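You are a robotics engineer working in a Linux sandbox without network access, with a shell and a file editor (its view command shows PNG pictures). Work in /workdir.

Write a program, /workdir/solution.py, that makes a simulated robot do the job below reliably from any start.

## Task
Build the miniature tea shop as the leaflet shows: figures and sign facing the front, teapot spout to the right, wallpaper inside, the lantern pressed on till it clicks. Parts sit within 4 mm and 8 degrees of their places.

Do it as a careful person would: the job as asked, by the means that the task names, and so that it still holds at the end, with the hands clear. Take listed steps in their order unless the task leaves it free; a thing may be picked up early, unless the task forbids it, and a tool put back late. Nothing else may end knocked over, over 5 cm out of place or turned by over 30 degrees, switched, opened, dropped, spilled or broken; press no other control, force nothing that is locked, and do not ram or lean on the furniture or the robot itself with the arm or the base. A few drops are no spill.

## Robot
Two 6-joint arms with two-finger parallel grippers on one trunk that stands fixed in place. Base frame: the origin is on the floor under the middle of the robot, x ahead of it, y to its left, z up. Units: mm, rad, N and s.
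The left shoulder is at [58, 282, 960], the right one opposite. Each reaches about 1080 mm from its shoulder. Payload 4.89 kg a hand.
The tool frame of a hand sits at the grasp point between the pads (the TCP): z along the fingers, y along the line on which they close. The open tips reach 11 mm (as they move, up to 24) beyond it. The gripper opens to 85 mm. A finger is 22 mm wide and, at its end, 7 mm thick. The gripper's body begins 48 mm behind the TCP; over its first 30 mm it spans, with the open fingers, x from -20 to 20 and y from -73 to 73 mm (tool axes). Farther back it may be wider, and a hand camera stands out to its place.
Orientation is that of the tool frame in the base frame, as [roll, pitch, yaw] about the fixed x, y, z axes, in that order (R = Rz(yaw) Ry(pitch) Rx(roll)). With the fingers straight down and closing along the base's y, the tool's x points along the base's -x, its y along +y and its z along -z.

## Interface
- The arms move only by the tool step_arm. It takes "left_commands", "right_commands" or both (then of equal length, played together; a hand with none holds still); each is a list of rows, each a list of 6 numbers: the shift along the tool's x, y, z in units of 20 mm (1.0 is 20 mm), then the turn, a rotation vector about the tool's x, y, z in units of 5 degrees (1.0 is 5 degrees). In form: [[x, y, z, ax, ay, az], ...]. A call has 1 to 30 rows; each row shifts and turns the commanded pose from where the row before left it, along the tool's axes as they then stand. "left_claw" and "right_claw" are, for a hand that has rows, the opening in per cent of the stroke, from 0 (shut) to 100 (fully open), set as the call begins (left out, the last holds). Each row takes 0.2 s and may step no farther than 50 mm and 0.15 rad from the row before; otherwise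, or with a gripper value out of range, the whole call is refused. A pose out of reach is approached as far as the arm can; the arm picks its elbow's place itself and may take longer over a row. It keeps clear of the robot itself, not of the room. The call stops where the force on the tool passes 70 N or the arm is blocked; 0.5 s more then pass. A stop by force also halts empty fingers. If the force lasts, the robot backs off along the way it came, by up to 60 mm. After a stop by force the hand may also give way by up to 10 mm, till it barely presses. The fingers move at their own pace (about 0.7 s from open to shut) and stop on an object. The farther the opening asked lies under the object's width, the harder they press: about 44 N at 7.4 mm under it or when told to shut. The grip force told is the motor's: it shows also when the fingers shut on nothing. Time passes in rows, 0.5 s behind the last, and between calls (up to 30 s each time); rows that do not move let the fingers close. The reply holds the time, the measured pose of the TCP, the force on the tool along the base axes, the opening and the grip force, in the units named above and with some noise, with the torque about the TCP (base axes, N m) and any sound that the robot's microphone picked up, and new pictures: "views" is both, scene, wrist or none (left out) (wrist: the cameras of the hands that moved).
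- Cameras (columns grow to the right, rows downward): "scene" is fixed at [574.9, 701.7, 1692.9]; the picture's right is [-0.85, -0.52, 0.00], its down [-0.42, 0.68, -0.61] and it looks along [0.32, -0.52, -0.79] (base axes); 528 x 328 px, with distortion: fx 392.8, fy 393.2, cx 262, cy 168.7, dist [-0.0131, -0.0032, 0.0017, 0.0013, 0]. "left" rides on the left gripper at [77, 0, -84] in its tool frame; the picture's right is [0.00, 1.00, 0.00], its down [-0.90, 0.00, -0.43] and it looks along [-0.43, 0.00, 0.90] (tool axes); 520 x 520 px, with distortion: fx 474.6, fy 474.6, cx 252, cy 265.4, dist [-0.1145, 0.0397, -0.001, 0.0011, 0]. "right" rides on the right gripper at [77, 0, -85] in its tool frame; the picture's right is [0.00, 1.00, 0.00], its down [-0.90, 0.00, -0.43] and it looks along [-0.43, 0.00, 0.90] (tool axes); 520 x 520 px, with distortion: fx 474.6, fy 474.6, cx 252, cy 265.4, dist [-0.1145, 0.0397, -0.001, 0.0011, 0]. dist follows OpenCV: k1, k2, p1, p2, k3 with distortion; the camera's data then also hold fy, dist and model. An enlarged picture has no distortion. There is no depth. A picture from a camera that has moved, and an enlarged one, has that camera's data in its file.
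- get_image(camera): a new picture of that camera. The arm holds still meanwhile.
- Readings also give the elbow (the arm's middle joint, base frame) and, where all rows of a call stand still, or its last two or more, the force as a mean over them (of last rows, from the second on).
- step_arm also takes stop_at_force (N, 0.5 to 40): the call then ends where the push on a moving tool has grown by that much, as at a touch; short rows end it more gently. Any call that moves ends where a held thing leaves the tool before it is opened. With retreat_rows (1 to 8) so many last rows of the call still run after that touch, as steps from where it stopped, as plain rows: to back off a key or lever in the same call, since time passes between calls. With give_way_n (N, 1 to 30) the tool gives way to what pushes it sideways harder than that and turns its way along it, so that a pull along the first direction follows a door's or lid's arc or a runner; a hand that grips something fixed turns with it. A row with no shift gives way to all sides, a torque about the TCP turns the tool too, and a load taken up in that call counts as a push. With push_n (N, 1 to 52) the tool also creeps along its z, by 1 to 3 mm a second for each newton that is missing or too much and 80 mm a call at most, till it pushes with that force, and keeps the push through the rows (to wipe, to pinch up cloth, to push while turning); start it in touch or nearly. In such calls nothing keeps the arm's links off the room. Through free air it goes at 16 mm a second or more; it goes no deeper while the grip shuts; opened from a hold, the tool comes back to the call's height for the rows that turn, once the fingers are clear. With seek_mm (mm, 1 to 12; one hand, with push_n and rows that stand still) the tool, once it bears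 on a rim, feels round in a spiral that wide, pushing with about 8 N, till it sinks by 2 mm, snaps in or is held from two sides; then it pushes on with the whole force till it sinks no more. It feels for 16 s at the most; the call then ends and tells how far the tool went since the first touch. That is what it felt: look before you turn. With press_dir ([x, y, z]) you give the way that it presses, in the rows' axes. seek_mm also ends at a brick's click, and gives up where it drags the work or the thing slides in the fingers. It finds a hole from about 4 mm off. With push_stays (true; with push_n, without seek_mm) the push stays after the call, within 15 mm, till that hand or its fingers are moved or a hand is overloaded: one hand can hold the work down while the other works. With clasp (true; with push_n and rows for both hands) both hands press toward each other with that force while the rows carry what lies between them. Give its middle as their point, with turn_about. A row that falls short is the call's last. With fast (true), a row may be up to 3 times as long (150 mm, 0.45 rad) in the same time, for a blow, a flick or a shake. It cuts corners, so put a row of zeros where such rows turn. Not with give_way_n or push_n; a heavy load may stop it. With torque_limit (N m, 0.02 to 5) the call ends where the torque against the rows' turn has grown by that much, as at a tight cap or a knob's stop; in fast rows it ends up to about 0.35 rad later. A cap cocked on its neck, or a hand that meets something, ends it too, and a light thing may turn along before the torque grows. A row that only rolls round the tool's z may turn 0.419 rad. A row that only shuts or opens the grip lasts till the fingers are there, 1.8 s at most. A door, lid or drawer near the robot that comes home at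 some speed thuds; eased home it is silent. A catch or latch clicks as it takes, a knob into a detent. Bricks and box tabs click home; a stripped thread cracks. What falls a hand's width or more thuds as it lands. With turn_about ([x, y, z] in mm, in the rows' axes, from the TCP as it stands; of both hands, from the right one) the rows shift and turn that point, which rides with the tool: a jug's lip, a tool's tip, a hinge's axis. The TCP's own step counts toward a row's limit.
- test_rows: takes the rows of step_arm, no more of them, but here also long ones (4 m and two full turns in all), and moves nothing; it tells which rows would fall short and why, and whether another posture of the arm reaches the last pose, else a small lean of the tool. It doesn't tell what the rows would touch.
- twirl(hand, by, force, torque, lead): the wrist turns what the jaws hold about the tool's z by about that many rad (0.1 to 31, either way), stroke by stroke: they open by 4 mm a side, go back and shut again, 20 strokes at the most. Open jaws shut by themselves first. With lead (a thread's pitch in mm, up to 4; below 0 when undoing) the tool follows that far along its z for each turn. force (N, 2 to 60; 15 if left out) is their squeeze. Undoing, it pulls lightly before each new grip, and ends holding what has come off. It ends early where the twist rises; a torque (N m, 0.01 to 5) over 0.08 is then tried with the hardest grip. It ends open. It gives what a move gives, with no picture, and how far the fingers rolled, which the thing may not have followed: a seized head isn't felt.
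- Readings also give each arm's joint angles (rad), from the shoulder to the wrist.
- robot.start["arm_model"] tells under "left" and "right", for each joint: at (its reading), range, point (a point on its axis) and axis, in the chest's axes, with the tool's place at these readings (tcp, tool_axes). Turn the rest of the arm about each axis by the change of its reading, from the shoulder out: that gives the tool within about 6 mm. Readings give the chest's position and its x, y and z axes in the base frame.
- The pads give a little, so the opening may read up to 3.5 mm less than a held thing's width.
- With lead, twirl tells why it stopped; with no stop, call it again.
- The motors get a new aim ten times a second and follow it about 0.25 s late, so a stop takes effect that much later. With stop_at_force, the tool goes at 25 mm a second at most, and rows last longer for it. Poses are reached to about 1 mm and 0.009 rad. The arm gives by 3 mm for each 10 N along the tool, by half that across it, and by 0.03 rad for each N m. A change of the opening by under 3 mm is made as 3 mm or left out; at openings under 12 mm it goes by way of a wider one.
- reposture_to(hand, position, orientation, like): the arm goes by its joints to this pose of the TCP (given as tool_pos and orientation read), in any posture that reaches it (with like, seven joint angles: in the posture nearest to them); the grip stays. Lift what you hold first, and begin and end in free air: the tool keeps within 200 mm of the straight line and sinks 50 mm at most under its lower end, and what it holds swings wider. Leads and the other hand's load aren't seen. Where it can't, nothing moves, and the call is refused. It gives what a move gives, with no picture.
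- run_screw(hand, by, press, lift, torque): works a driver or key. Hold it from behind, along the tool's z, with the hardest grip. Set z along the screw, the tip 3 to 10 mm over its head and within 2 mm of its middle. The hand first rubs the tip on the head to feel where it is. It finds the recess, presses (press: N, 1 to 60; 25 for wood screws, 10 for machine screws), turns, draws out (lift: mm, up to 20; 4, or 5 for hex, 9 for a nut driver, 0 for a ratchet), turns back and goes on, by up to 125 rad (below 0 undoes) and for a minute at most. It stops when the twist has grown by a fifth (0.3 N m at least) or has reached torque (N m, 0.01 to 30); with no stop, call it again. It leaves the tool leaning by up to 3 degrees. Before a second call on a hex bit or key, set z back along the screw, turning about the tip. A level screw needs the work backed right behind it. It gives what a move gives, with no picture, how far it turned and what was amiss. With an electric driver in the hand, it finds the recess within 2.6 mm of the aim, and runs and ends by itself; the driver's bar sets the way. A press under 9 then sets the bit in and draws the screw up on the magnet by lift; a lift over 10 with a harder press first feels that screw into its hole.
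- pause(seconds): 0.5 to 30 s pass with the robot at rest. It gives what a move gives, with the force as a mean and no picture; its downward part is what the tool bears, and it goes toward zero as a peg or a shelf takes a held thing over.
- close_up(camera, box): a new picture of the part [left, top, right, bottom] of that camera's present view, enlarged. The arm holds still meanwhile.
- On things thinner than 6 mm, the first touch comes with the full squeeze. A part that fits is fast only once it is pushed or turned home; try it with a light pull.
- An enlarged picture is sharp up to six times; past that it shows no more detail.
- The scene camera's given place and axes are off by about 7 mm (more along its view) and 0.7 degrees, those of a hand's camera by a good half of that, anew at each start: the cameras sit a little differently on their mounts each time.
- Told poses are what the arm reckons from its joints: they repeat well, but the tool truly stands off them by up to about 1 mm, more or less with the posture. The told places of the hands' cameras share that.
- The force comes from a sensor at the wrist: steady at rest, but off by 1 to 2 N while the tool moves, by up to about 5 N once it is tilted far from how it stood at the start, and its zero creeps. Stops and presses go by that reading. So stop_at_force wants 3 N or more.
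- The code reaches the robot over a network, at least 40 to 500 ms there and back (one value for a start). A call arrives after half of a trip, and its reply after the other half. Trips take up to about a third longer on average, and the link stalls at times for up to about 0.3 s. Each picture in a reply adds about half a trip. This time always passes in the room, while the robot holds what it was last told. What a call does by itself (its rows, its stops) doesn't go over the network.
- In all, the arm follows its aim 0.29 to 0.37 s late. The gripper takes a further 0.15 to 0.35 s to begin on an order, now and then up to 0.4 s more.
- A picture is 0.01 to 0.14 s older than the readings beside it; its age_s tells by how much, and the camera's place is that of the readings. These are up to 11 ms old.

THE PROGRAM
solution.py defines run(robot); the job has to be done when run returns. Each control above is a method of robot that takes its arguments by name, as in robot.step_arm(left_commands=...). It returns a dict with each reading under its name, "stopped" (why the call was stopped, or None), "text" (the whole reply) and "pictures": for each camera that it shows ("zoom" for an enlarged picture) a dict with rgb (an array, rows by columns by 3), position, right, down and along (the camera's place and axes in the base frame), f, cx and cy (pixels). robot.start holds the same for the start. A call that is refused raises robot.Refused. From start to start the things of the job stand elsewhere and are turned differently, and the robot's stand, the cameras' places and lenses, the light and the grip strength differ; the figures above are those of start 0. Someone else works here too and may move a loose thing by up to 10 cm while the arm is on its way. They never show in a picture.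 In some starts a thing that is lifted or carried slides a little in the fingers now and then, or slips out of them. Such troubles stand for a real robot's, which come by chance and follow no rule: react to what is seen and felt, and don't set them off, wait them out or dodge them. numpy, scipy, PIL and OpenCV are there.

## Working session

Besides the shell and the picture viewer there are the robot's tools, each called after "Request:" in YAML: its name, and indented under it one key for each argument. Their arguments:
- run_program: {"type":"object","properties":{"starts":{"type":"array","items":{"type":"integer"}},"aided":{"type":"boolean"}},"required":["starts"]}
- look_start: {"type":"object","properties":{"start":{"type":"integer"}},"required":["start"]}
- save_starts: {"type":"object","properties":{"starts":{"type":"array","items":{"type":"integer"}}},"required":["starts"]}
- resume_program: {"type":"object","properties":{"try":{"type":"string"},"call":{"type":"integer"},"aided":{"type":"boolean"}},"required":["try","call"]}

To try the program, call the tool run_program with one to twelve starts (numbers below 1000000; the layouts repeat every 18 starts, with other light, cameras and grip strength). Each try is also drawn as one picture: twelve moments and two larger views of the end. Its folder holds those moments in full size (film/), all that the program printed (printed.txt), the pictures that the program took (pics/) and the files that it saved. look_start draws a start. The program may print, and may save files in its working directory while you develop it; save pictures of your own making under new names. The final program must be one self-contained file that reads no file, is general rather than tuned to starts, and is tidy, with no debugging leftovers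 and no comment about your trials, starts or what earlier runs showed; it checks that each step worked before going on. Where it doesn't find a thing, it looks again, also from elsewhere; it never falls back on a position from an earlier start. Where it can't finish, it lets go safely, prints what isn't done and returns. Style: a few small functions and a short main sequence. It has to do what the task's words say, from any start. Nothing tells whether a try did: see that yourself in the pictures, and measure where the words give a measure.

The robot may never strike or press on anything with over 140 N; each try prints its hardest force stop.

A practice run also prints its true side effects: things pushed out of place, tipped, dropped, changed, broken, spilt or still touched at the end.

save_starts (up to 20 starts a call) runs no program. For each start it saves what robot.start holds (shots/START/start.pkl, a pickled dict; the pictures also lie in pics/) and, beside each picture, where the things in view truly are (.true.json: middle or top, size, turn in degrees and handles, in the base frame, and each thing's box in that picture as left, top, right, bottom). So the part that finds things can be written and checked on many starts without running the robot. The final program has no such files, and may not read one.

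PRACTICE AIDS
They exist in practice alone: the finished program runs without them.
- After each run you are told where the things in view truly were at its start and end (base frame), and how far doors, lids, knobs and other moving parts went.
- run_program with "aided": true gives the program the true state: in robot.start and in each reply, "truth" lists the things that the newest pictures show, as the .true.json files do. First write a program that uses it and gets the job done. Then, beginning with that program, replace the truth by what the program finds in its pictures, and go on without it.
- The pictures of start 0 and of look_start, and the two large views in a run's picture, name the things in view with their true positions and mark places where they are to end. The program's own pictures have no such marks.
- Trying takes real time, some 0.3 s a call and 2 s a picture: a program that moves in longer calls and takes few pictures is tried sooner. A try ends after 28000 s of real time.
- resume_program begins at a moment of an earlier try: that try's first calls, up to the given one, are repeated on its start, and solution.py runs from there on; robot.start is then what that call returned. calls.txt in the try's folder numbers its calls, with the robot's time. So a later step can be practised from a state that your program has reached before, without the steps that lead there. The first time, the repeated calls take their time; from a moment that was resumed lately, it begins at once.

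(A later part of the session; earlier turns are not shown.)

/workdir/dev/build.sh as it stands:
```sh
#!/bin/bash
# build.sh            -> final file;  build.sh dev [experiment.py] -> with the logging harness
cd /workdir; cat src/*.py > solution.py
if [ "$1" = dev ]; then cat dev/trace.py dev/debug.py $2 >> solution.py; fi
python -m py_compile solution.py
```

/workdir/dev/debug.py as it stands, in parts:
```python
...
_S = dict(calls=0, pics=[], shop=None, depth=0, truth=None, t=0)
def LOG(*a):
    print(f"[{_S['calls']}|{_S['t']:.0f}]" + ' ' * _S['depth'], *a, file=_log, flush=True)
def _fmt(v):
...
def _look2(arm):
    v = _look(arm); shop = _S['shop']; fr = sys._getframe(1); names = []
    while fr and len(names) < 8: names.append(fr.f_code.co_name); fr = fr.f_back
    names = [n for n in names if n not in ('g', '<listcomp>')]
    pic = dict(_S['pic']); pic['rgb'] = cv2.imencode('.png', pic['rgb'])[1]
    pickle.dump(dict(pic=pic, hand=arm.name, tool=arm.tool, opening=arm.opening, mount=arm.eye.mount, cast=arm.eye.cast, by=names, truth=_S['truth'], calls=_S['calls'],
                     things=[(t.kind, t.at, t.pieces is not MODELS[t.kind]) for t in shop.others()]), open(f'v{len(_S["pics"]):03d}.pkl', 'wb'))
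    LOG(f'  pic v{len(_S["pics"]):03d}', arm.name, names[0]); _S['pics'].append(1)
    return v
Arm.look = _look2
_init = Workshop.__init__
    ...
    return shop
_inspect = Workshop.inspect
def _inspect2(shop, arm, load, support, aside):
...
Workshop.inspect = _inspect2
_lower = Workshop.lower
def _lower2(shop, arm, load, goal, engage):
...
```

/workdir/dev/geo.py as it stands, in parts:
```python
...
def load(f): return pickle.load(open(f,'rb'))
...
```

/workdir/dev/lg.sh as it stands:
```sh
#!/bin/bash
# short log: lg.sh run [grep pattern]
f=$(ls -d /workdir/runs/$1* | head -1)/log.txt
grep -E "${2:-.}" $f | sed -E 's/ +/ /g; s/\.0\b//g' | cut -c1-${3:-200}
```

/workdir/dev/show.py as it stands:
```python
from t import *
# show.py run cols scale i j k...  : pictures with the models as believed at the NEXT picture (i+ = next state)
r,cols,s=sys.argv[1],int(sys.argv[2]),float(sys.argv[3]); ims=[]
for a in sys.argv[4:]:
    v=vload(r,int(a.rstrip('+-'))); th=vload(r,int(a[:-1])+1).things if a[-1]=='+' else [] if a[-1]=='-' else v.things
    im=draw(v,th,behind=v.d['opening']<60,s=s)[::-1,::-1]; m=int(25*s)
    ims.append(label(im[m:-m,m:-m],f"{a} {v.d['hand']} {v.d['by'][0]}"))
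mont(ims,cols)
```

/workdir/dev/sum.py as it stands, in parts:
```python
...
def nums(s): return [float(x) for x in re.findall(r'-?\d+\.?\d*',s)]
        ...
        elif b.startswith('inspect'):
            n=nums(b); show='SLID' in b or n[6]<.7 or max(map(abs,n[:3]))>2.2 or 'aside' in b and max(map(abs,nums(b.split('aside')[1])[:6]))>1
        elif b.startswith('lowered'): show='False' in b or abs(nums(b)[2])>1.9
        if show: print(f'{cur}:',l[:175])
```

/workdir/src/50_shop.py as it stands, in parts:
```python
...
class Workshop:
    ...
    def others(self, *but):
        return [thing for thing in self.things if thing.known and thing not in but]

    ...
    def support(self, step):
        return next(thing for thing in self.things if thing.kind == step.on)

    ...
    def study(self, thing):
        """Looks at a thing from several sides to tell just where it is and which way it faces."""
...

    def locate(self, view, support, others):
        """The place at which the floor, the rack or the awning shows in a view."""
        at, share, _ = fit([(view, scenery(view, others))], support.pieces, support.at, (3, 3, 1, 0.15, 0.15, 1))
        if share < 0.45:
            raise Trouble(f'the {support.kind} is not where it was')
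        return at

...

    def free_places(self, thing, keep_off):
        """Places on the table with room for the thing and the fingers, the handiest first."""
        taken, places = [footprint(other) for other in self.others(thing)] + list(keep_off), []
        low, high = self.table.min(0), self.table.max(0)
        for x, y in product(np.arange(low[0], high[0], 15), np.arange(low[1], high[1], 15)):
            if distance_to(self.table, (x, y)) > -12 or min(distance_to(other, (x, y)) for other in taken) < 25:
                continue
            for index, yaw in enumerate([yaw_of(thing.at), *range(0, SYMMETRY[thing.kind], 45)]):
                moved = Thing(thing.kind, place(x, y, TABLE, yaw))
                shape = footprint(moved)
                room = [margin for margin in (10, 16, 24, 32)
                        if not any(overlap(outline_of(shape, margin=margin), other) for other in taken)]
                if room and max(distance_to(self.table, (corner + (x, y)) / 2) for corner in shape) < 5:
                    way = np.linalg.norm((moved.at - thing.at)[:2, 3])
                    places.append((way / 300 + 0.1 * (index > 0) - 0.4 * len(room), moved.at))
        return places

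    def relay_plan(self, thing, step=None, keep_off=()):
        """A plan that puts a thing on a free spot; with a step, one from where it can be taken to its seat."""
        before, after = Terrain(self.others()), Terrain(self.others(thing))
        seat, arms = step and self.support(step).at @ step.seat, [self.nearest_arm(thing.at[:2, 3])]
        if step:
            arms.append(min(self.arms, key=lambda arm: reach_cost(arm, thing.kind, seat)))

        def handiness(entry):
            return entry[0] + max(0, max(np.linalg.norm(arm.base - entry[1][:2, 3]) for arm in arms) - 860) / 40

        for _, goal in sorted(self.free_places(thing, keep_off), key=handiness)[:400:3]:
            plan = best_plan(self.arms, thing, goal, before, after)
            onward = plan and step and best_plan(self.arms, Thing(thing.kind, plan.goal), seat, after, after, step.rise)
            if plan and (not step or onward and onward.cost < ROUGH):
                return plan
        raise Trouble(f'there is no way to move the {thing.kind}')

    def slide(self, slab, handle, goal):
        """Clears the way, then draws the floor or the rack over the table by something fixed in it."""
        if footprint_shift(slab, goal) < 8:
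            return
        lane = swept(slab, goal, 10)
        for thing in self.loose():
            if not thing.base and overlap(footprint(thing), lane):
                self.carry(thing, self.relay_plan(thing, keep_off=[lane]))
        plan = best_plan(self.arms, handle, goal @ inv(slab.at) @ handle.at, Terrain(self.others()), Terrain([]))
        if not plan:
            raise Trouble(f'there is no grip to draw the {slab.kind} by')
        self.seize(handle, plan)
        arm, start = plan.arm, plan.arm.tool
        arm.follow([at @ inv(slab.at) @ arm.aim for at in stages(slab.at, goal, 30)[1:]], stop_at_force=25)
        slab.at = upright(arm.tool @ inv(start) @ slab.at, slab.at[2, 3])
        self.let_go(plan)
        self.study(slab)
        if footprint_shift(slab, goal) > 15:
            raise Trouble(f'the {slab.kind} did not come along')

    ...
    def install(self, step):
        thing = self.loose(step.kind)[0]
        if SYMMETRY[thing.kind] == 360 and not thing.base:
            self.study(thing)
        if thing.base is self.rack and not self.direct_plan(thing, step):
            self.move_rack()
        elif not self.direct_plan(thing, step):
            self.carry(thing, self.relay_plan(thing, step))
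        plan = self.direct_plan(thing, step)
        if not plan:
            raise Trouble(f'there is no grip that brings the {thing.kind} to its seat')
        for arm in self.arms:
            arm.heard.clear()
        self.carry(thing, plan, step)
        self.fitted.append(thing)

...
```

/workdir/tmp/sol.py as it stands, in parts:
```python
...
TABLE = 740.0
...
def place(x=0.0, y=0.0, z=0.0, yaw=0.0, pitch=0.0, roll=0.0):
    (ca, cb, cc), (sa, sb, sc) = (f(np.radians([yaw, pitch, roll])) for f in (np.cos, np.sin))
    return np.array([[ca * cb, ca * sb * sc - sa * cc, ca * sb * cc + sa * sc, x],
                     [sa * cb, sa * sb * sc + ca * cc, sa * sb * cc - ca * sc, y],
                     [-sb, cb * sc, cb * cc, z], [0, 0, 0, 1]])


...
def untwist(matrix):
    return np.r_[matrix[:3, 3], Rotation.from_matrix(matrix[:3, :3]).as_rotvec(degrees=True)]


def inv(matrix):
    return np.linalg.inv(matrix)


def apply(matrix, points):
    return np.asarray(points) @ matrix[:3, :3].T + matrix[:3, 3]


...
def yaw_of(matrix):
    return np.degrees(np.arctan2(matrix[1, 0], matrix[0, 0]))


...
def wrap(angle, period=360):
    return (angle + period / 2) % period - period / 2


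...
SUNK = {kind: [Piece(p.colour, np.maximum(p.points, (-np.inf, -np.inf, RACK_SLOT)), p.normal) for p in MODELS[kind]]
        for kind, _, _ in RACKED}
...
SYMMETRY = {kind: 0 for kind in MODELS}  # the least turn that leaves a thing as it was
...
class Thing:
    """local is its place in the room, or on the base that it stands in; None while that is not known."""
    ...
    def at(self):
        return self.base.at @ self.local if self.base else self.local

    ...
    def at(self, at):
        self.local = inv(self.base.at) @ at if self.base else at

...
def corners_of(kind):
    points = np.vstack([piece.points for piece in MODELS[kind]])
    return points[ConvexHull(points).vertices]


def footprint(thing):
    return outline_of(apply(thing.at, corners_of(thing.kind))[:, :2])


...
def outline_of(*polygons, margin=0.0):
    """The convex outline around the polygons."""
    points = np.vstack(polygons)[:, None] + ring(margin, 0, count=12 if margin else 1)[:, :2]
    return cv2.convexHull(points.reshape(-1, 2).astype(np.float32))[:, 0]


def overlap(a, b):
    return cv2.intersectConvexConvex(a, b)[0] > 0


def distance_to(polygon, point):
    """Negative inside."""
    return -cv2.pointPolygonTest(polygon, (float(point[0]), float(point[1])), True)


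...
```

```bash
cat /tmp/bash_jobs.1000/ca8b70509ba9/stdout | sed -E 's/loL-?[0-9]+ shL-?[0-9]+ shL-?[0-9]+/W/; s/rack\[[^]]*\]0//g' | cut -c1-150
```

```text
0 F908,104,-88 r:cat r:stoo r:awni floor[-150 45]0 r:coun  W  awL0 siL0 28s
3 F897,149,-91 r:stoo floor[-60 0]0 r:dres  W  awL0 siL0 21s
18 F844,102,-94 r:rabb floor[-100 -15]0  W  awL0 siL0 30s
19 F847,145,-94 floor[-140 -30]0 r:dres  W  awL0 siL0 32s
20 F828,50,-90 floor[-100 30]0  W  awL0 siL0 11s
21 F895,79,-148 r:cat floor[-110 15]28  W  awL0 siL0 31s
22 F839,-4,-88 floor[-30 30]0 coR-42c2.7  W  awL-12 siL-12 11s
23 F884,86,-94 floor[-100 -15]0 r:dres  W  awL0 siL0 29s
24 F835,38,2 floor[-80 30]0  W  awL0 siL0 11s
25 F812,-45,-91 r:frog r:rabb floor[-110 45]0 r:dres W awL0 siL0 41s
26 F856,3,-88 floor[-50 75]0  W  awL0 siL0 12s
27 F884,19,-92 r:frog floor[-110 75]0 r:teap  W  awL0 siL0 59s
28 F905,136,-168 r:cake r:tabl floor[-120 -45]0 r:dres r:coun  W  awL0 siL0 41s
29 F797,59,-85 floor[-20 -15]0 r:awni  W  awL0 siL0 18s
30 F822,43,-89 floor[-90 0]0  W  awL0 siL0 11s
31 F912,-31,-10 r:rabb floor[-140 -30]28  W  awL0 siL0 29s
32 F812,72,-92 floor[-20 -30]0  W  awL0 siL0 11s
33 F850,72,-88 r:rabb floor[-100 0]0 r:teap W awL0 siL0 42s
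34 F791,134,-88 floor[-60 -45]0  W  awL0 siL0 11s
35 F836,49,161 floor[-50 60]28  W  awL0 siL0 11s
36 F814,37,-35 r:plan floor[-40 30]-28 r:awni  W  awL0 siL0 20s
37 F885,91,-88 r:cat r:frog floor[-140 -30]0  W  awL0 siL0 51s
38 F856,6,48 floor[-70 -30]0  W  awL0 siL0 11s
39 F858,66,-92 r:rabb floor[-70 15]14  W  awL0 siL0 28s
40 F889,97,-159 r:frog r:plan floor[-80 0]28 r:dres  W  awL0 siL0 39s
41 F919,112,-87 r:cake floor[-130 -30]0  W  awL0 siL0 14s
42 F894,45,71 r:coun r:plan floor[-150 -15]14 W awL0 siL0 16s
43 F878,-36,-87 r:cat r:tabl r:frog r:rabb floor[-120 45]0  W  awL0 siL0 41s
44 F807,8,-85 floor[-30 45]0 r:teap W awL0 siL0 29s
45 F867,63,112 r:coun floor[-100 -60]-14  W  awL0 siL0 14s
46 F912,-29,-89 r:urn r:teap r:frog r:rabb r:plan floor[-170 15]0  W  awL0 siL0 56s
47 F890,110,-94 floor[-90 30]28 coR-42c2.7  W  awL0 siL0 11s
48 F842,77,70 floor[-90 -45]14  W  awL0 siL0 11s
49 F839,77,-89 floor[-70 15]14  W  awL0 siL0 11s
50 F896,126,170 floor[-100 -30]28 r:coun  W  awL0 siL0 19s
51 F917,18,-93 r:stoo r:frog floor[-140 0]0  W  awL0 siL0 26s
52 F873,73,-178 r:cat floor[-140 -30]0  W  awL0 siL0 29s
53 F792,102,-86 floor[-60 -45]0 W awL0 siL0 11s
54 F820,61,-89 r:stoo floor[-90 -15]0 teL-35c3.5 W awL0 siL0 13s
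55 F902,133,-93 r:awni floor[-150 0]0 r:awni  W  awR-35 siL0 22s
56 F888,-42,81 floor[-90 0]0  W  awL0 siL0 11s
57 F882,51,-57 r:coun floor[-90 15]-28 W awL0 siL0 13s
58 F832,135,-93 floor[-100 -75]0 teL-35c2.6  W  awL0 siL0 12s
59 F869,124,-91 floor[-90 -60]0  W  awL0 siL0 11s
60 F834,-39,-85 r:frog floor[-100 90]0 r:awni  W  awR-20 siL0 39s
61 F841,113,75 r:plan floor[-50 -90]0 r:coun  W  awL0 siL0 21s
62 F872,108,-76 r:stoo floor[-100 15]-14 r:awni  W  awL0 siL0 23s
63 F866,158,-90 r:frog floor[-60 -45]14 W awL0 siL0 27s
```

```bash
cd /workdir && python - <<'E'
def sub(f,a,b):
    s=open(f).read(); assert s.count(a)==1,(f,a,s.count(a)); open(f,'w').write(s.replace(a,b))
S='src/50_shop.py'
s=open(S).read()
a=s.index('    def free_places(self'); b=s.index('    def relay_plan(self')
s=s[:a]+'''    def free_places(self, thing, keep_off):
        """Places on the table with room for the thing and the fingers, each with a cost."""
        taken, places = [footprint(other) for other in self.others(thing)] + list(keep_off), []
        yaws = [yaw_of(thing.at), *range(0, SYMMETRY[thing.kind], 45)]
        shapes = [footprint(Thing(thing.kind, place(yaw=yaw))) for yaw in yaws]
        widened = [[outline_of(shape, margin=margin) for margin in (10, 16, 24, 32)] for shape in shapes]
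        radius, low, high = np.linalg.norm(widened[0][-1], axis=1).max(), self.table.min(0), self.table.max(0)
        for spot in np.float32(list(product(np.arange(low[0], high[0], 15), np.arange(low[1], high[1], 15)))):
            gaps = [distance_to(other, spot) for other in taken]
            if distance_to(self.table, spot) > -12 or min(gaps) < 25:
                continue
            around = [other for other, gap in zip(taken, gaps) if gap < radius]
            for yaw, shape, wider in zip(yaws, shapes, widened):
                room = sum(not any(overlap(outline + spot, other) for other in around) for outline in wider)
                if room and max(distance_to(self.table, spot + corner / 2) for corner in shape[::len(shape) // 4]) < 5:
                    cost = np.linalg.norm(spot - thing.at[:2, 3]) / 300 + 0.1 * (yaw != yaws[0]) - 0.4 * room
                    places.append((cost, place(*spot, TABLE, yaw)))
        return places

'''+s[b:]
open(S,'w').write(s)
sub(S,'''            if not thing.base and overlap(footprint(thing), lane):
                self.carry''','''            if not thing.base and overlap(footprint(thing), lane):
                self.orient(thing)
                self.carry''')
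sub(S,'''        if SYMMETRY[thing.kind] == 360 and not thing.base:
            self.study(thing)
''','''        self.orient(thing)
''')
sub(S,'''    def locate(self''','''    def orient(self, thing):
        """Makes sure which way a part on the table faces, where that matters."""
        if SYMMETRY[thing.kind] == 360 and not thing.base:
            self.study(thing)

    def locate(self''')
D='dev/debug.py'
s=open(D).read()
a=s.index('_inspect = Workshop.inspect'); b=s.index('_lower = Workshop.lower')
s=s[:a]+'''_KIND={'shop floor':'floor','tea urn':'urn','cat figure':'cat','frog figure':'frog','rabbit figure':'rabbit','striped awning':'awning','shop sign':'sign','slotted wall block':'rack'}
def _kind(t):
    k = t['name'].replace('miniature ', '').replace('small ', ''); return _KIND.get(k, k)
def _mid(kind, at):
    p = apply(at, corners_of(kind)); return (p.min(0) + p.max(0)) / 2
def _true_off(kind, at):
    c = [t for t in _S['truth'] or [] if _kind(t) == kind]
    if not c: return None
    t = min(c, key=lambda t: np.linalg.norm(_mid(kind, at) - t['centre']))
    return np.r_[t['centre'] - _mid(kind, at), wrap(t['yaw'] - yaw_of(at), SYMMETRY[kind] or 1e-3), t['tilt']]
def _check_truth(shop):
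    for th in shop.others():
        if th is _S.get('carried') or shop.table is None or th.kind in ('stool', 'short wall') and sum(_kind(t) == th.kind for t in _S['truth'] or []) < 2: continue
        o = _true_off(th.kind, th.at)
        if o is not None and (abs(o[:3]).max() > 9 or o[4] > 5):
            if np.abs(_S.setdefault('told', {}).get(id(th), 0) - o).max() > 6: LOG('MOVED', _fmt(th), o)
            _S['told'][id(th)] = o
_take = Workshop.take
def _take2(shop, thing, plan):
    _S['carried'] = thing; return _take(shop, thing, plan)
Workshop.take = _take2
_confirm = Workshop.confirm
def _confirm2(shop, thing, arm):
    _S['carried'] = None; meant = thing.at
    try: _confirm(shop, thing, arm)
    finally: LOG('  placed', thing.kind, 'true-meant', _true_off(thing.kind, meant))
Workshop.confirm = _confirm2
_sits = sits
def sits(thing, seat):
    r = _sits(thing, seat); LOG('  sits', thing.kind, r, untwist(inv(seat) @ thing.local), f"m{_S['merit']:.2f}"); return r
_inspect = Workshop.inspect
def _inspect2(shop, arm, load, support, aside):
    old, oldheld, before, fit0, out = load.seen, load.held, support.at, globals()['fit'], []
    def spy(*a, **k): out.append(fit0(*a, **k)); return out[-1]
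    globals()['fit'] = spy
    try: at = _inspect(shop, arm, load, support, aside)
    finally: globals()['fit'] = fit0
    own = [] if load.thing.kind in SUNK else ['SLID' if load.seen is not old else 'still', untwist(inv(old) @ inv(arm.tool) @ out[1][0])]
    LOG('  inspect', support.kind, untwist(inv(before) @ at), f'{out[0][1]:.2f}', *own,
        *(['aside', untwist(inv(oldheld) @ load.held)] if len(out) > 2 else []), [round(o[1], 2) for o in out[1:]], 'true', _true_off(load.thing.kind, arm.tool @ load.held))
    return at
Workshop.inspect = _inspect2
'''+s[b:]
s=s.replace("_S['pics'].append(1)\n","_S['pics'].append(1)\n    _check_truth(shop)\n")
open(D,'w').write(s)
s=open('dev/sum.py').read()
s=s.replace("""        elif b.startswith('lowered')""","""        elif b.startswith('sits'): show='False' in b
        elif b.startswith('placed'): n=nums(b.split('meant')[1]); show=len(n)==5 and (max(map(abs,n[:3]))>2.9 or abs(n[3])>3.5 or n[4]>1)
        elif b.startswith('lowered')""").replace("max(map(abs,nums(b.split('aside')[1])[:6]))>1","max(map(abs,nums(b.split('aside')[1])[:6]))>1.6").replace("n[6]<.7","n[6]<.6").replace("l[:175]","l[:200]")
open('dev/sum.py','w').write(s)
E
python dev/dry.py 0 1; python dev/dry.py 27 28; python dev/dry.py 46 47; bash dev/build.sh dev
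```

```text
0 F908,104,-88 r:cat r:stoo r:awni floor[-150   45]0 r:coun rack[-50   0]0 loL-12 shL0 shL0 rack[50  0]0 awL0 siL0 13s
27 F884,19,-92 r:frog floor[-110   75]0 r:teap rack[-110    0]0 loL0 shL0 shL-12 rack[110   0]0 awL0 siL0 14s
46 F912,-29,-89 r:urn r:teap r:frog r:rabb r:plan floor[-170   15]0 rack[-110   75]0 loL-12 shL0 shL-20 rack[110 -75]0 awL0 siL0 15s
```

Request:
run_program:
  starts: [56,54,57,64]
  aided: true

```text
start 56: the program ran to its end; ended at 579 s after 198 calls; force stops 0; side effects: none; picture: runs/019_start56/film.png
truly, at the start (base frame, mm): miniature shop floor middle [820.0, 47.0, 755.0], turned -30.0 degrees; miniature dresser middle [664.0, -407.0, 776.0], turned 6.0 degrees; miniature counter middle [995.0, -298.0, 760.0], turned 78.0 degrees; miniature tea urn middle [903.0, -366.0, 767.0], turned 113.0 degrees; miniature teapot middle [926.0, -166.0, 753.0], turned -65.0 degrees; miniature cake middle [827.0, -453.0, 749.0], turned -62.0 degrees; miniature table middle [857.0, -157.0, 758.0], turned -60.0 degrees; miniature stool middle [818.0, -312.0, 753.0], turned -89.0 degrees; miniature stool middle [836.0, -239.0, 753.0], turned -71.0 degrees; miniature plant pot middle [756.0, -203.0, 760.0], turned -114.0 degrees; miniature bush middle [919.0, -296.0, 762.0], turned 67.0 degrees; miniature lamp post middle [758.0, -421.0, 777.0], turned 115.0 degrees; small cat figure middle [658.0, -149.0, 769.0], turned 58.0 degrees; small frog figure middle [674.0, -264.0, 768.0], turned -92.0 degrees; small rabbit figure middle [676.0, -345.0, 775.0], turned -133.0 degrees; long miniature wall middle [984.0, 417.0, 813.0], turned -80.0 degrees
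truly, at the end (base frame, mm): miniature shop floor middle [783.0, 84.0, 755.0], turned -30.0 degrees; miniature dresser middle [664.0, -407.0, 776.0], turned 6.0 degrees; miniature counter middle [995.0, -298.0, 760.0], turned 78.0 degrees; miniature tea urn middle [903.0, -366.0, 767.0], turned 113.0 degrees; miniature teapot middle [926.0, -166.0, 753.0], turned -65.0 degrees; miniature cake middle [827.0, -453.0, 749.0], turned -62.0 degrees; miniature table middle [857.0, -157.0, 758.0], turned -60.0 degrees; miniature stool middle [818.0, -312.0, 753.0], turned -89.0 degrees; miniature stool middle [836.0, -239.0, 753.0], turned -71.0 degrees; miniature plant pot middle [756.0, -203.0, 760.0], turned -114.0 degrees; miniature bush middle [919.0, -296.0, 762.0], turned 67.0 degrees; miniature lamp post middle [758.0, -421.0, 777.0], turned 115.0 degrees; small cat figure middle [658.0, -149.0, 769.0], turned 58.0 degrees; small frog figure middle [674.0, -264.0, 768.0], turned -92.0 degrees; small rabbit figure middle [676.0, -345.0, 775.0], turned -133.0 degrees; long miniature wall middle [984.0, 417.0, 813.0], turned -80.0 degrees
Mishap: the fingers did not close on the floor.
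Mishap: the fingers did not close on the floor.
Mishap: the fingers did not close on the floor.
Mishap: the fingers did not close on the floor.
Mishap: the fingers did not close on the floor.
Mishap: the fingers did not close on the floor.
Stopped: the fingers did not close on the floor. Not fitted: urn, cat, dresser, counter, cake, teapot, stool, table, stool, frog, rabbit, plant pot, lamp post, bush, lantern, awning, long wall, short wall, short wall, sign.

start 54: the program ran to its end; ended at 1543 s after 678 calls; force stops 0; side effects: none; picture: runs/019_start54/film.png
truly, at the start (base frame, mm): miniature shop floor middle [908.0, 104.0, 755.0], turned -88.0 degrees; miniature dresser middle [1075.0, -378.0, 776.0], turned -174.0 degrees; miniature counter middle [1048.0, -241.0, 760.0], turned 111.0 degrees; miniature tea urn middle [807.0, -168.0, 767.0], turned 126.0 degrees; miniature teapot middle [817.0, -86.0, 753.0], turned -88.0 degrees; miniature cake middle [880.0, -304.0, 749.0], turned 0.0 degrees; miniature table middle [961.0, -322.0, 758.0], turned 159.0 degrees; miniature stool middle [697.0, 80.0, 753.0], turned 8.0 degrees; miniature stool middle [749.0, -43.0, 753.0], turned 151.0 degrees; miniature plant pot middle [760.0, -108.0, 760.0], turned -93.0 degrees; miniature bush middle [970.0, -137.0, 762.0], turned -139.0 degrees; miniature lamp post middle [780.0, -332.0, 777.0], turned -126.0 degrees; small cat figure middle [692.0, -22.0, 769.0], turned -93.0 degrees; small frog figure middle [722.0, -167.0, 768.0], turned 19.0 degrees; small rabbit figure middle [676.0, -278.0, 775.0], turned -70.0 degrees; long miniature wall middle [1005.0, 434.0, 813.0], turned -103.0 degrees
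truly, at the end (base frame, mm): miniature shop floor middle [793.0, 122.0, 755.0], turned -86.0 degrees; miniature dresser middle [843.0, 203.0, 798.0], turned 94.0 degrees; miniature counter middle [799.0, 122.0, 782.0], turned -87.0 degrees; miniature tea urn middle [854.0, 45.0, 789.0], turned 44.0 degrees; miniature teapot middle [752.0, 190.0, 775.0], turned 160.0 degrees; miniature cake middle [802.0, 83.0, 802.0], turned -102.0 degrees; miniature table middle [633.0, 120.0, 758.0], turned -157.0 degrees; miniature stool middle [797.0, 229.0, 775.0], turned -141.0 degrees; miniature stool middle [764.0, 138.0, 775.0], turned 41.0 degrees; miniature plant pot middle [750.0, 85.0, 777.0], turned -61.0 degrees; miniature bush middle [769.0, 111.0, 778.0], turned -36.0 degrees; miniature lamp post middle [815.0, 17.0, 776.0], turned 164.0 degrees; small cat figure middle [845.0, 125.0, 791.0], turned -71.0 degrees; small frog figure middle [796.0, 194.0, 779.0], turned 66.0 degrees; small rabbit figure middle [840.0, 92.0, 792.0], turned -123.0 degrees; long miniature wall middle [875.0, 128.0, 811.0], turned -86.0 degrees
Mishap: the frog does not sit right.
Mishap: the floor is not where it was.
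Mishap: the left hand did not get through (None).
Mishap: the left hand did not get through (None).
Mishap: the left hand did not get through (None).
Mishap: the left hand did not get through (None).
Mishap: the left hand did not get through (None).
Stopped: the left hand did not get through (None). Not fitted: awning, short wall, sign.

start 57: the program ran to its end; ended at 1618 s after 717 calls; force stops 0; side effects: none; picture: runs/019_start57/film.png
truly, at the start (base frame, mm): miniature shop floor middle [897.0, 149.0, 755.0], turned -91.0 degrees; miniature dresser middle [1085.0, -312.0, 776.0], turned -65.0 degrees; miniature counter middle [808.0, -151.0, 760.0], turned -119.0 degrees; miniature tea urn middle [700.0, 90.0, 767.0], turned -45.0 degrees; miniature teapot middle [875.0, -49.0, 753.0], turned -79.0 degrees; miniature cake middle [968.0, -187.0, 749.0], turned 153.0 degrees; miniature table middle [965.0, -77.0, 758.0], turned 126.0 degrees; miniature stool middle [671.0, 155.0, 753.0], turned 160.0 degrees; miniature stool middle [760.0, 114.0, 753.0], turned -140.0 degrees; miniature plant pot middle [821.0, -37.0, 760.0], turned -5.0 degrees; miniature bush middle [678.0, 29.0, 762.0], turned -93.0 degrees; miniature lamp post middle [936.0, -327.0, 777.0], turned -9.0 degrees; small cat figure middle [671.0, -47.0, 769.0], turned -55.0 degrees; small frog figure middle [674.0, -148.0, 768.0], turned -88.0 degrees; small rabbit figure middle [759.0, -309.0, 775.0], turned -119.0 degrees; long miniature wall middle [986.0, 473.0, 813.0], turned -92.0 degrees
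truly, at the end (base frame, mm): miniature shop floor middle [829.0, 109.0, 755.0], turned -90.0 degrees; miniature counter middle [835.0, 109.0, 782.0], turned 90.0 degrees; miniature tea urn middle [883.0, 28.0, 789.0], turned 175.0 degrees; miniature teapot middle [835.0, 146.0, 806.0], turned -91.0 degrees; miniature cake middle [834.0, 70.0, 802.0], turned 122.0 degrees; miniature table middle [769.0, 171.0, 780.0], turned -174.0 degrees; miniature stool middle [769.0, 125.0, 775.0], turned 70.0 degrees; miniature stool middle [769.0, 217.0, 775.0], turned 128.0 degrees; miniature plant pot middle [764.0, 57.0, 782.0], turned -95.0 degrees; miniature bush middle [764.0, 58.0, 815.0], turned 177.0 degrees; miniature lamp post middle [764.0, -2.0, 799.0], turned -100.0 degrees; small cat figure middle [881.0, 108.0, 791.0], turned -86.0 degrees; small frog figure middle [769.0, 217.0, 808.0], turned -92.0 degrees; small rabbit figure middle [769.0, 125.0, 815.0], turned -91.0 degrees; long miniature wall middle [911.0, 108.0, 811.0], turned -90.0 degrees; short miniature wall middle [872.0, 235.0, 816.0], turned 0.0 degrees

start 64: the program ran to its end; ended at 1875 s after 688 calls; force stops 0; side effects: none; picture: runs/019_start64/film.png
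truly, at the start (base frame, mm): miniature shop floor middle [794.0, 64.0, 755.0], turned -177.0 degrees; miniature dresser middle [761.0, -87.0, 776.0], turned 177.0 degrees; miniature counter middle [895.0, -119.0, 760.0], turned -179.0 degrees; miniature tea urn middle [805.0, -194.0, 767.0], turned 122.0 degrees; miniature teapot middle [875.0, -261.0, 753.0], turned -85.0 degrees; miniature cake middle [805.0, -432.0, 749.0], turned -82.0 degrees; miniature table middle [989.0, -278.0, 758.0], turned 21.0 degrees; miniature stool middle [983.0, -358.0, 753.0], turned 173.0 degrees; miniature stool middle [673.0, -395.0, 753.0], turned 132.0 degrees; miniature plant pot middle [689.0, -95.0, 760.0], turned -121.0 degrees; miniature bush middle [952.0, -195.0, 762.0], turned -113.0 degrees; miniature lamp post middle [819.0, -313.0, 777.0], turned 89.0 degrees; small cat figure middle [682.0, -157.0, 769.0], turned -91.0 degrees; small frog figure middle [708.0, -222.0, 768.0], turned -70.0 degrees; small rabbit figure middle [663.0, -339.0, 775.0], turned -102.0 degrees; long miniature wall middle [1024.0, 376.0, 813.0], turned -86.0 degrees
truly, at the end (base frame, mm): miniature shop floor middle [797.0, 75.0, 755.0], turned -178.0 degrees; miniature dresser middle [877.0, 23.0, 798.0], turned -178.0 degrees; miniature counter middle [797.0, 69.0, 782.0], turned -178.0 degrees; miniature tea urn middle [718.0, 18.0, 789.0], turned -56.0 degrees; miniature teapot middle [835.0, 71.0, 806.0], turned -178.0 degrees; miniature cake middle [759.0, 68.0, 802.0], turned 97.0 degrees; miniature table middle [857.0, 137.0, 780.0], turned 103.0 degrees; miniature stool middle [811.0, 136.0, 775.0], turned -135.0 degrees; miniature stool middle [903.0, 139.0, 775.0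], turned 134.0 degrees; miniature plant pot middle [743.0, 138.0, 782.0], turned 60.0 degrees; miniature bush middle [744.0, 137.0, 815.0], turned -81.0 degrees; miniature lamp post middle [683.0, 136.0, 799.0], turned -88.0 degrees; small cat figure middle [799.0, 23.0, 791.0], turned -178.0 degrees; small frog figure middle [903.0, 139.0, 808.0], turned -180.0 degrees; small rabbit figure middle [811.0, 136.0, 815.0], turned -178.0 degrees; long miniature wall middle [799.0, -6.0, 811.0], turned -178.0 degrees
Mishap: the fingers did not close on the cake.
```

```bash
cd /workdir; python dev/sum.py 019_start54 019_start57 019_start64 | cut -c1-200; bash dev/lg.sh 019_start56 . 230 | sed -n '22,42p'
```

```text
== 019_start54
dresser: [185|478] placed dresser true-meant [ -1.7 1.5 -0.5 -179 0 ]
dresser: [202|518] placed dresser true-meant [ -0.8 -0.5 -0.5 -179.7 0 ]
counter: [224|564] refit counter(671.9,-193.7,740,135) m0.76 d[ 4 0 -0]
counter: [224|564] sits counter False [ 4 0 0 0 -0 -0] m0.76
cake: [273|656] placed cake true-meant [ 0.6 0.5 -3.2 -0 0 ]
frog: [396|911] refit frog(720.9,266.9,780,-112.7) m0.60 d[ -1.1 -0.4 -11.3]
frog: [396|911] sits frog False [ -1.1 -0.4 0 0 0 -11.3] m0.60
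frog: [402|928] sits frog False [ -0.8 -0.5 -0.4 -0.1 0.3 -12.1] m0.67
frog: [402|928] placed frog true-meant [ 0.2 -0.1 -0.3 -13.6 0 ]
frog: [402|928] !! TROUBLE the frog does not sit right
frog: [403|931] take_stock
press_lantern: [553|1240] {'push_n': 25} heard: snap
press_lantern: [554|1242] take_stock
long wall: [610|1386] seek [-1, 1, -10.1] it sank and bears again, or
short wall: [638|1452] inspect floor [-0.1 0.4 0.6 0 0 -0 ] 0.91 aside [-1.1 -0.2 -6.2 -0 0.5 0 ] [0.8, 0.88, 0.79] true None
short wall: [662|1504] MOVED floor(758.8,147.8,762,-101.4) [ 34.2 -25.8 -0.5 15.4 0 ]
short wall: [662|1504] MOVED urn(796,58.7,762,-101.4) [ 58 -13.7 0 0 0 ]
short wall: [662|1504] MOVED cat(809.8,137.5,762,-101.4) [ 36.4 -13.3 -1.3 30.4 0 ]
short wall: [662|1504] MOVED dresser(828.1,213.4,762,-101.4) [ 5.9 -10.4 2.5 -164.6 15 ]
short wall: [662|1504] MOVED counter(764.7,146.6,762,-101.4) [ 34.3 -24.6 0 14.4 0 ]
short wall: [662|1504] MOVED cake(757.2,109.3,793,-101.4) [ 44.8 -26.3 -3.2 0 0 ]
short wall: [662|1504] MOVED teapot(772.2,183.9,793,-101.4) [-24.2 6.5 -32 -96.6 76 ]
short wall: [662|1504] MOVED stool(721.2,265.5,762,-101.4) [ 75.8 -36.5 -0.5 0 0 ]
short wall: [662|1504] MOVED table(712.2,220.4,762,138.6) [-72.2 -84.4 -14 0 163 ]
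short wall: [662|1504] MOVED stool(703.1,175.3,762,-101.4) [ 60.9 -37.3 -0.5 0 0 ]
short wall: [662|1504] MOVED frog(721.2,265.5,780,-101.4) [ 75.1 -71.9 -29.3 166.4 84 ]
short wall: [662|1504] MOVED rabbit(703.1,175.3,780,-101.4) [139.1 -84 -23.4 -21.6 124 ]
short wall: [662|1504] MOVED plant pot(685.8,109.4,762,-101.4) [ 64.2 -24.4 -5.5 0 83 ]
short wall: [662|1504] MOVED lamp post(674,50.6,762,-101.4) [141 -33.6 -23.5 0 90 ]
short wall: [662|1504] MOVED bush(685.8,109.4,793,98.6) [ 83.2 1.6 -37 0 92 ]
short wall: [662|1504] MOVED long wall(839.2,131.6,748,-101.4) [35.8 -4.6 0 15.4 1 ]
short wall: [664|1510] MOVED dresser(828.1,213.4,762,-101.4) [ 14.9 -10.4 -0.5 -164.6 0 ]
short wall: [664|1510] MOVED table(712.2,220.4,762,138.6) [ -79.2 -100.4 -22 0 180 ]
short wall: [671|1525] !! TROUBLE the floor is not where it was
short wall: [671|1525] take_stock
short wall: [672|1527] !! TROUBLE the left hand did not get through (None)
short wall: [672|1527] take_stock
short wall: [673|1528] !! TROUBLE the left hand did not get through (None)
short wall: [673|1528] take_stock
short wall: [674|1529] !! TROUBLE the left hand did not get through (None)
short wall: [674|1529] take_stock
short wall: [675|1530] !! TROUBLE the left hand did not get through (None)
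short wall: [675|1530] take_stock
short wall: [676|1531] !! TROUBLE the left hand did not get through (None)
short wall: [678|1542] end; real 1310
== 019_start57
cat: [168|418] placed cat true-meant [ 2.1 -0.4 -1.3 3.7 0 ]
dresser: [191|477] lowered dresser True [ 0 -0.4 4.2 -0.4 -0 -0.1]
dresser: [195|482] placed dresser true-meant [ 1.1 -0.3 -0.5 -179.8 0 ]
dresser: [212|536] seek [-0.4, 4, -0.8]~ left {'push_n': 10, 'seek_
dresser: [212|536] lowered dresser False [-3.9 -1.1 10.6 -0.8 0.1 0.1]
dresser: [219|554] inspect floor [-3.8 1 0 -0 -0.1 0.6] 0.95 SLID [-0.1 -2.7 -3.2 -3.2 -0 0.1] aside [ -0.2 2 -11.4 1 0 0 ] [0.19, 0.91, 0.9, 0.41] true [ 0.3 0.2 0.7 179.6 1 ]
dresser: [228|567] placed dresser true-meant [ 0.2 0.4 -0.5 -179.9 0 ]
cake: [272|653] placed cake true-meant [ 0.1 -1.3 -3.2 0 0 ]
press_lantern: [511|1124] {'push_n': 35} heard: snap
press_lantern: [512|1126] take_stock
short wall: [594|1329] inspect floor [-0.2 0.2 -0.3 0 -0 -0 ] 0.89 aside [-0.5 -0.2 -3.1 -0 0.4 -0 ] [0.82, 0.89, 0.76] true None
sign: [685|1546] refit sign(862.3,476.7,750,-92.8) m0.19 d[ 1 -0.7 -1 ]
sign: [717|1618] end; real 1380
== 019_start64
urn: [84|283] seek [-0.1, -1.8, -9] it sank and bears again, or
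cake: [172|499] !! TROUBLE the fingers did not close on the cake
cake: [173|501] take_stock
cake: [189|551] refit cake(805.2,-432.2,740,0) m0.00 d[0 0 0] FAILED
cake: [213|606] placed cake true-meant [-0.4 0.7 -3.2 0 0 ]
press_lantern: [452|1195] {'push_n': 35} heard: snap
press_lantern: [453|1198] take_stock
long wall: [536|1440] seek [1.9, -3.5, -0.8]~ left {'push_n': 10, 'seek_
short wall: [564|1523] inspect floor [-2.7 2.4 -0.1 0 -0 -0.6] 0.57 aside [ 1 -0.4 -0.9 -0.1 -1.1 0.1] [0.82, 0.5, 0.55] true None
short wall: [570|1544] seek [1.2, -3.7, -13.5] it sank and bears again, or
sign: [688|1875] end; real 1625
[47|138] pic v018 right views_of
[49|143] pic v019 right views_of
[49|143] learn_mount E [V,V,V,V,V,V,V] (821,47.2,762,-30.6) = (820.7,47,762,-30.1)
[49|143] checkpoint s
[49|143] mounts [-3.43, 4.53, -9.51, -0.05, -0.15, -0.25] [1.12, -2.72, 0.16, -0.12, 0.56, -0.1]
[49|143] [floor(820.7,47,762,-30.1),rack(924.2,406.7,762,-80.2),urn(904,-365.4,740,0),cat(657.7,-148.8,740,56.9),dresser(664.8,-406.9,740,6.1),counter(995.8,-297,740,78),cake(827.5,-452.8,740,0),teapot(926.7,-165.6,740,-65.1),stoo
[49|143] floor_goal = (790.7,122,762,-2.1)
[49|143] slide floor(820.7,47,762,-30.1) floor(820.7,47,762,-30.1) (790.7,122,762,-2.1)
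[49|143] seize floor(820.7,47,762,-30.1) Plan(0 left w8 yaw0 tilt0 x-0 ->(790.7,122,762,-2.1))
[53|182] pic v020 left seize
[53|182] refit floor(820.1,46.2,762,-30) m0.68 d[-0.1 -0.9 0.1]
[59|192] ~ left {'left_claw': 0} pos [822.2, 51.2, 788.8] F [-0.3, -0.4, 0] T [0.05, -0.05, 0.02] open 0 
[62|197] !! TROUBLE the fingers did not close on the floor
[63|199] take_stock
[66|212] pic v021 right overview
[66|212] MOVED floor(820.1,46.2,762,-30) [-37.1 37.8 -0.5 0. 0. ]
[68|216] pic v022 right overview
[71|225] pic v023 right overview
[74|236] pic v024 left overview
[76|240] pic v025 left overview
[79|249] pic v026 left overview
```

View /workdir/runs/019_start54/film.png

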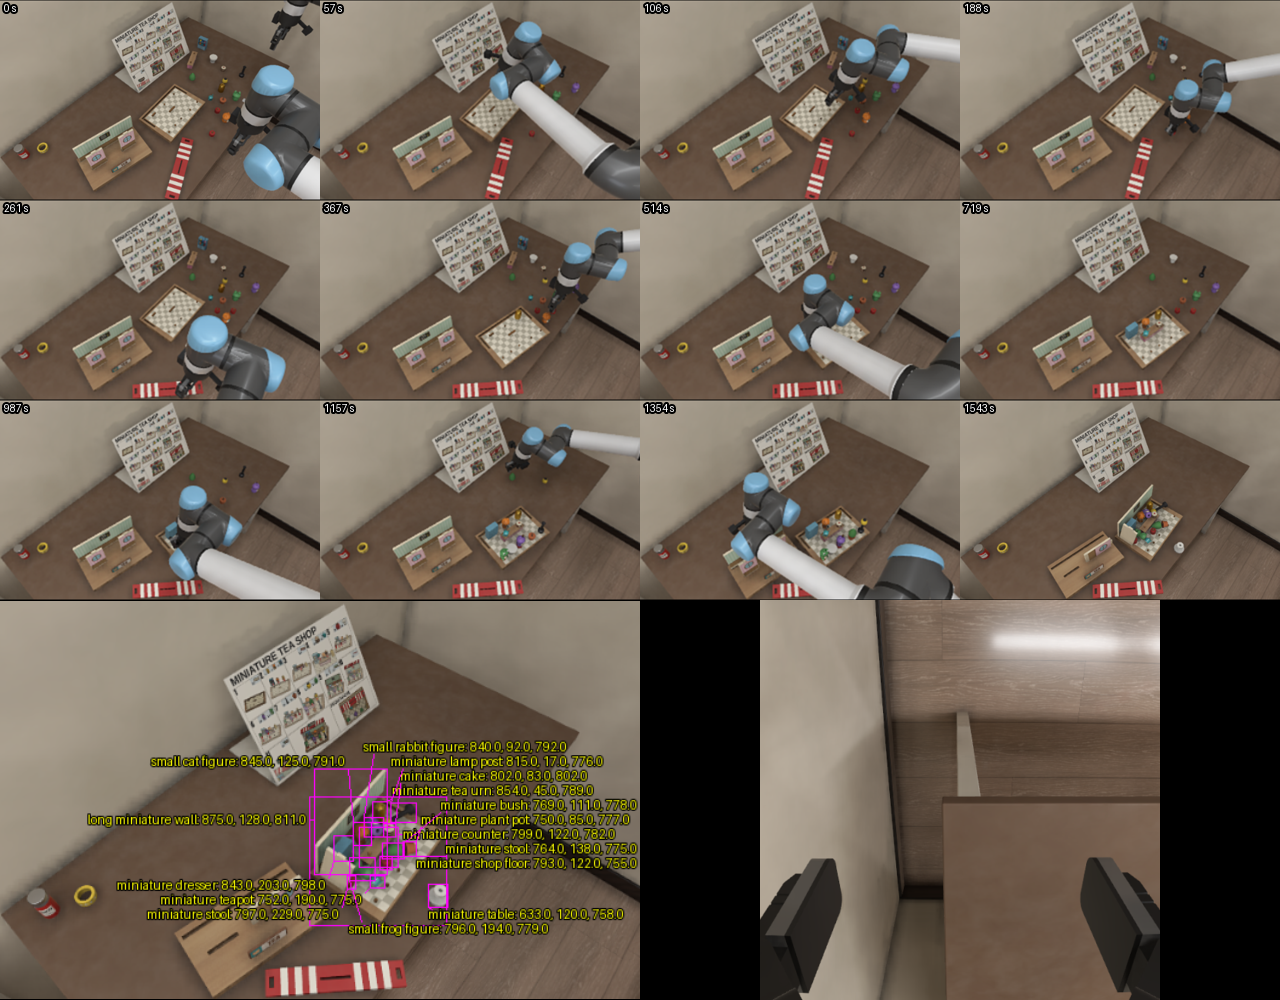

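```bash
cd /workdir && bash dev/lg.sh 019_start54 . 250 | grep -v MOVED | awk -F'[][|]' '$2>=640' | head -40; sed -n '650,675p' runs/019_start54/calls.txt | tr '\n' ';'; ls runs/019_start54/film
```

```text
[641|1459] lowered short wall True [ 0. -0.1 -0.3 -0. -0.1 -0.1]
[644|1464] study short wall(824.8,263,748,-11.4)
[646|1470] pic v152 left views_of
[648|1475] pic v153 left views_of
[650|1481] pic v154 left views_of
[650|1481] sits short wall True [-0. -0.6 -0. -0.3 0.1 -0. ] m0.13
[650|1481] placed short wall true-meant None
[650|1481] checkpoint 17
[650|1481] install short wall
[650|1481] seize short wall(875.7,367.9,750,-101.2) Plan(0 left w8 yaw180 tilt0 x0 ->(775.2,16,748,168.6))
[652|1486] pic v155 left seize
[652|1486] refit short wall(875.6,367.6,750,-101.1) m0.59 d[ 0.3 -0. 0. ]
[657|1495] ~ left {'left_claw': 0} pos [875.8, 367.4, 880.6] F [-0.9, -0.9, 0.5] T [0.15, 0, -0.02] open 7.9 
[658|1495] pic v156 left take
[662|1504] pic v157 left inspect
[664|1510] pic v158 left inspect
[671|1525] !! TROUBLE the floor is not where it was
[671|1525] take_stock
[672|1527] !! TROUBLE the left hand did not get through (None)
[672|1527] take_stock
[673|1528] !! TROUBLE the left hand did not get through (None)
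[673|1528] take_stock
[674|1529] !! TROUBLE the left hand did not get through (None)
[674|1529] take_stock
[675|1530] !! TROUBLE the left hand did not get through (None)
[675|1530] take_stock
[676|1531] !! TROUBLE the left hand did not get through (None)
[678|1542] end; real 1310
650 1481.3 s get_image;651 1486.5 s step_arm;652 1486.6 s get_image;653 1487.9 s step_arm;654 1490.6 s step_arm;655 1491.8 s step_arm;656 1493.1 s step_arm;657 1494.9 s step_arm;658 1495.0 s get_image;659 1497.2 s step_arm;660 1498.8 s step_arm;661 1504.2 s step_arm;662 1504.4 s get_image;663 1510.2 s step_arm;664 1510.3 s get_image;665 1516.8 s step_arm;666 1517.8 s step_arm;667 1519.0 s step_arm;668 1520.1 s step_arm;669 1521.9 s step_arm;670 1523.5 s step_arm;671 1524.9 s step_arm;672 1526.6 s step_arm;673 1527.7 s step_arm;674 1528.8 s step_arm;675 1529.9 s step_arm;00_0s.png
01_57s.png
02_106s.png
03_188s.png
04_261s.png
05_367s.png
06_514s.png
07_719s.png
08_987s.png
09_1157s.png
10_1354s.png
11_1543s.png
```

```bash
cd /workdir/dev && python show.py 019_start54 3 1 155 156 157 158 && cd .. && ls runs/019_start54/pics | tail -4; python - <<'E'
import pickle,numpy as np
np.set_printoptions(suppress=True,precision=1)
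for i in (155,156,157,158):
    d=pickle.load(open(f'/workdir/runs/019_start54/v{i}.pkl','rb')); print(i,d['tool'][:3].round(2).tolist(),d['opening'],[ (t['centre'],t['yaw'],t['tilt']) for t in d['truth'] if 'wall' in t['name']])
E
```

```text
718_left.json
718_left.png
720_left.json
720_left.png
155 [[-0.19, -0.98, 0.0, 875.6], [-0.98, 0.19, -0.0, 368.7], [0.0, -0.0, -1.0, 939.7]] 20.5 [([839.0, 131.0, 811.0], -102.0, 0)]
156 [[-0.19, -0.98, -0.0, 875.8], [-0.98, 0.19, -0.0, 367.4], [0.0, 0.0, -1.0, 880.6]] 7.9 [([839.0, 131.0, 811.0], -102.0, 0)]
157 [[-0.98, 0.2, -0.0, 774.2], [0.2, 0.98, -0.0, 15.9], [-0.0, -0.0, -1.0, 914.4]] 7.9 [([875.0, 127.0, 811.0], -86.0, 1)]
158 [[-0.19, -0.98, 0.0, 875.6], [-0.98, 0.19, 0.0, 367.6], [-0.0, -0.0, -1.0, 915.4]] 7.9 [([875.0, 128.0, 811.0], -86.0, 0)]
```

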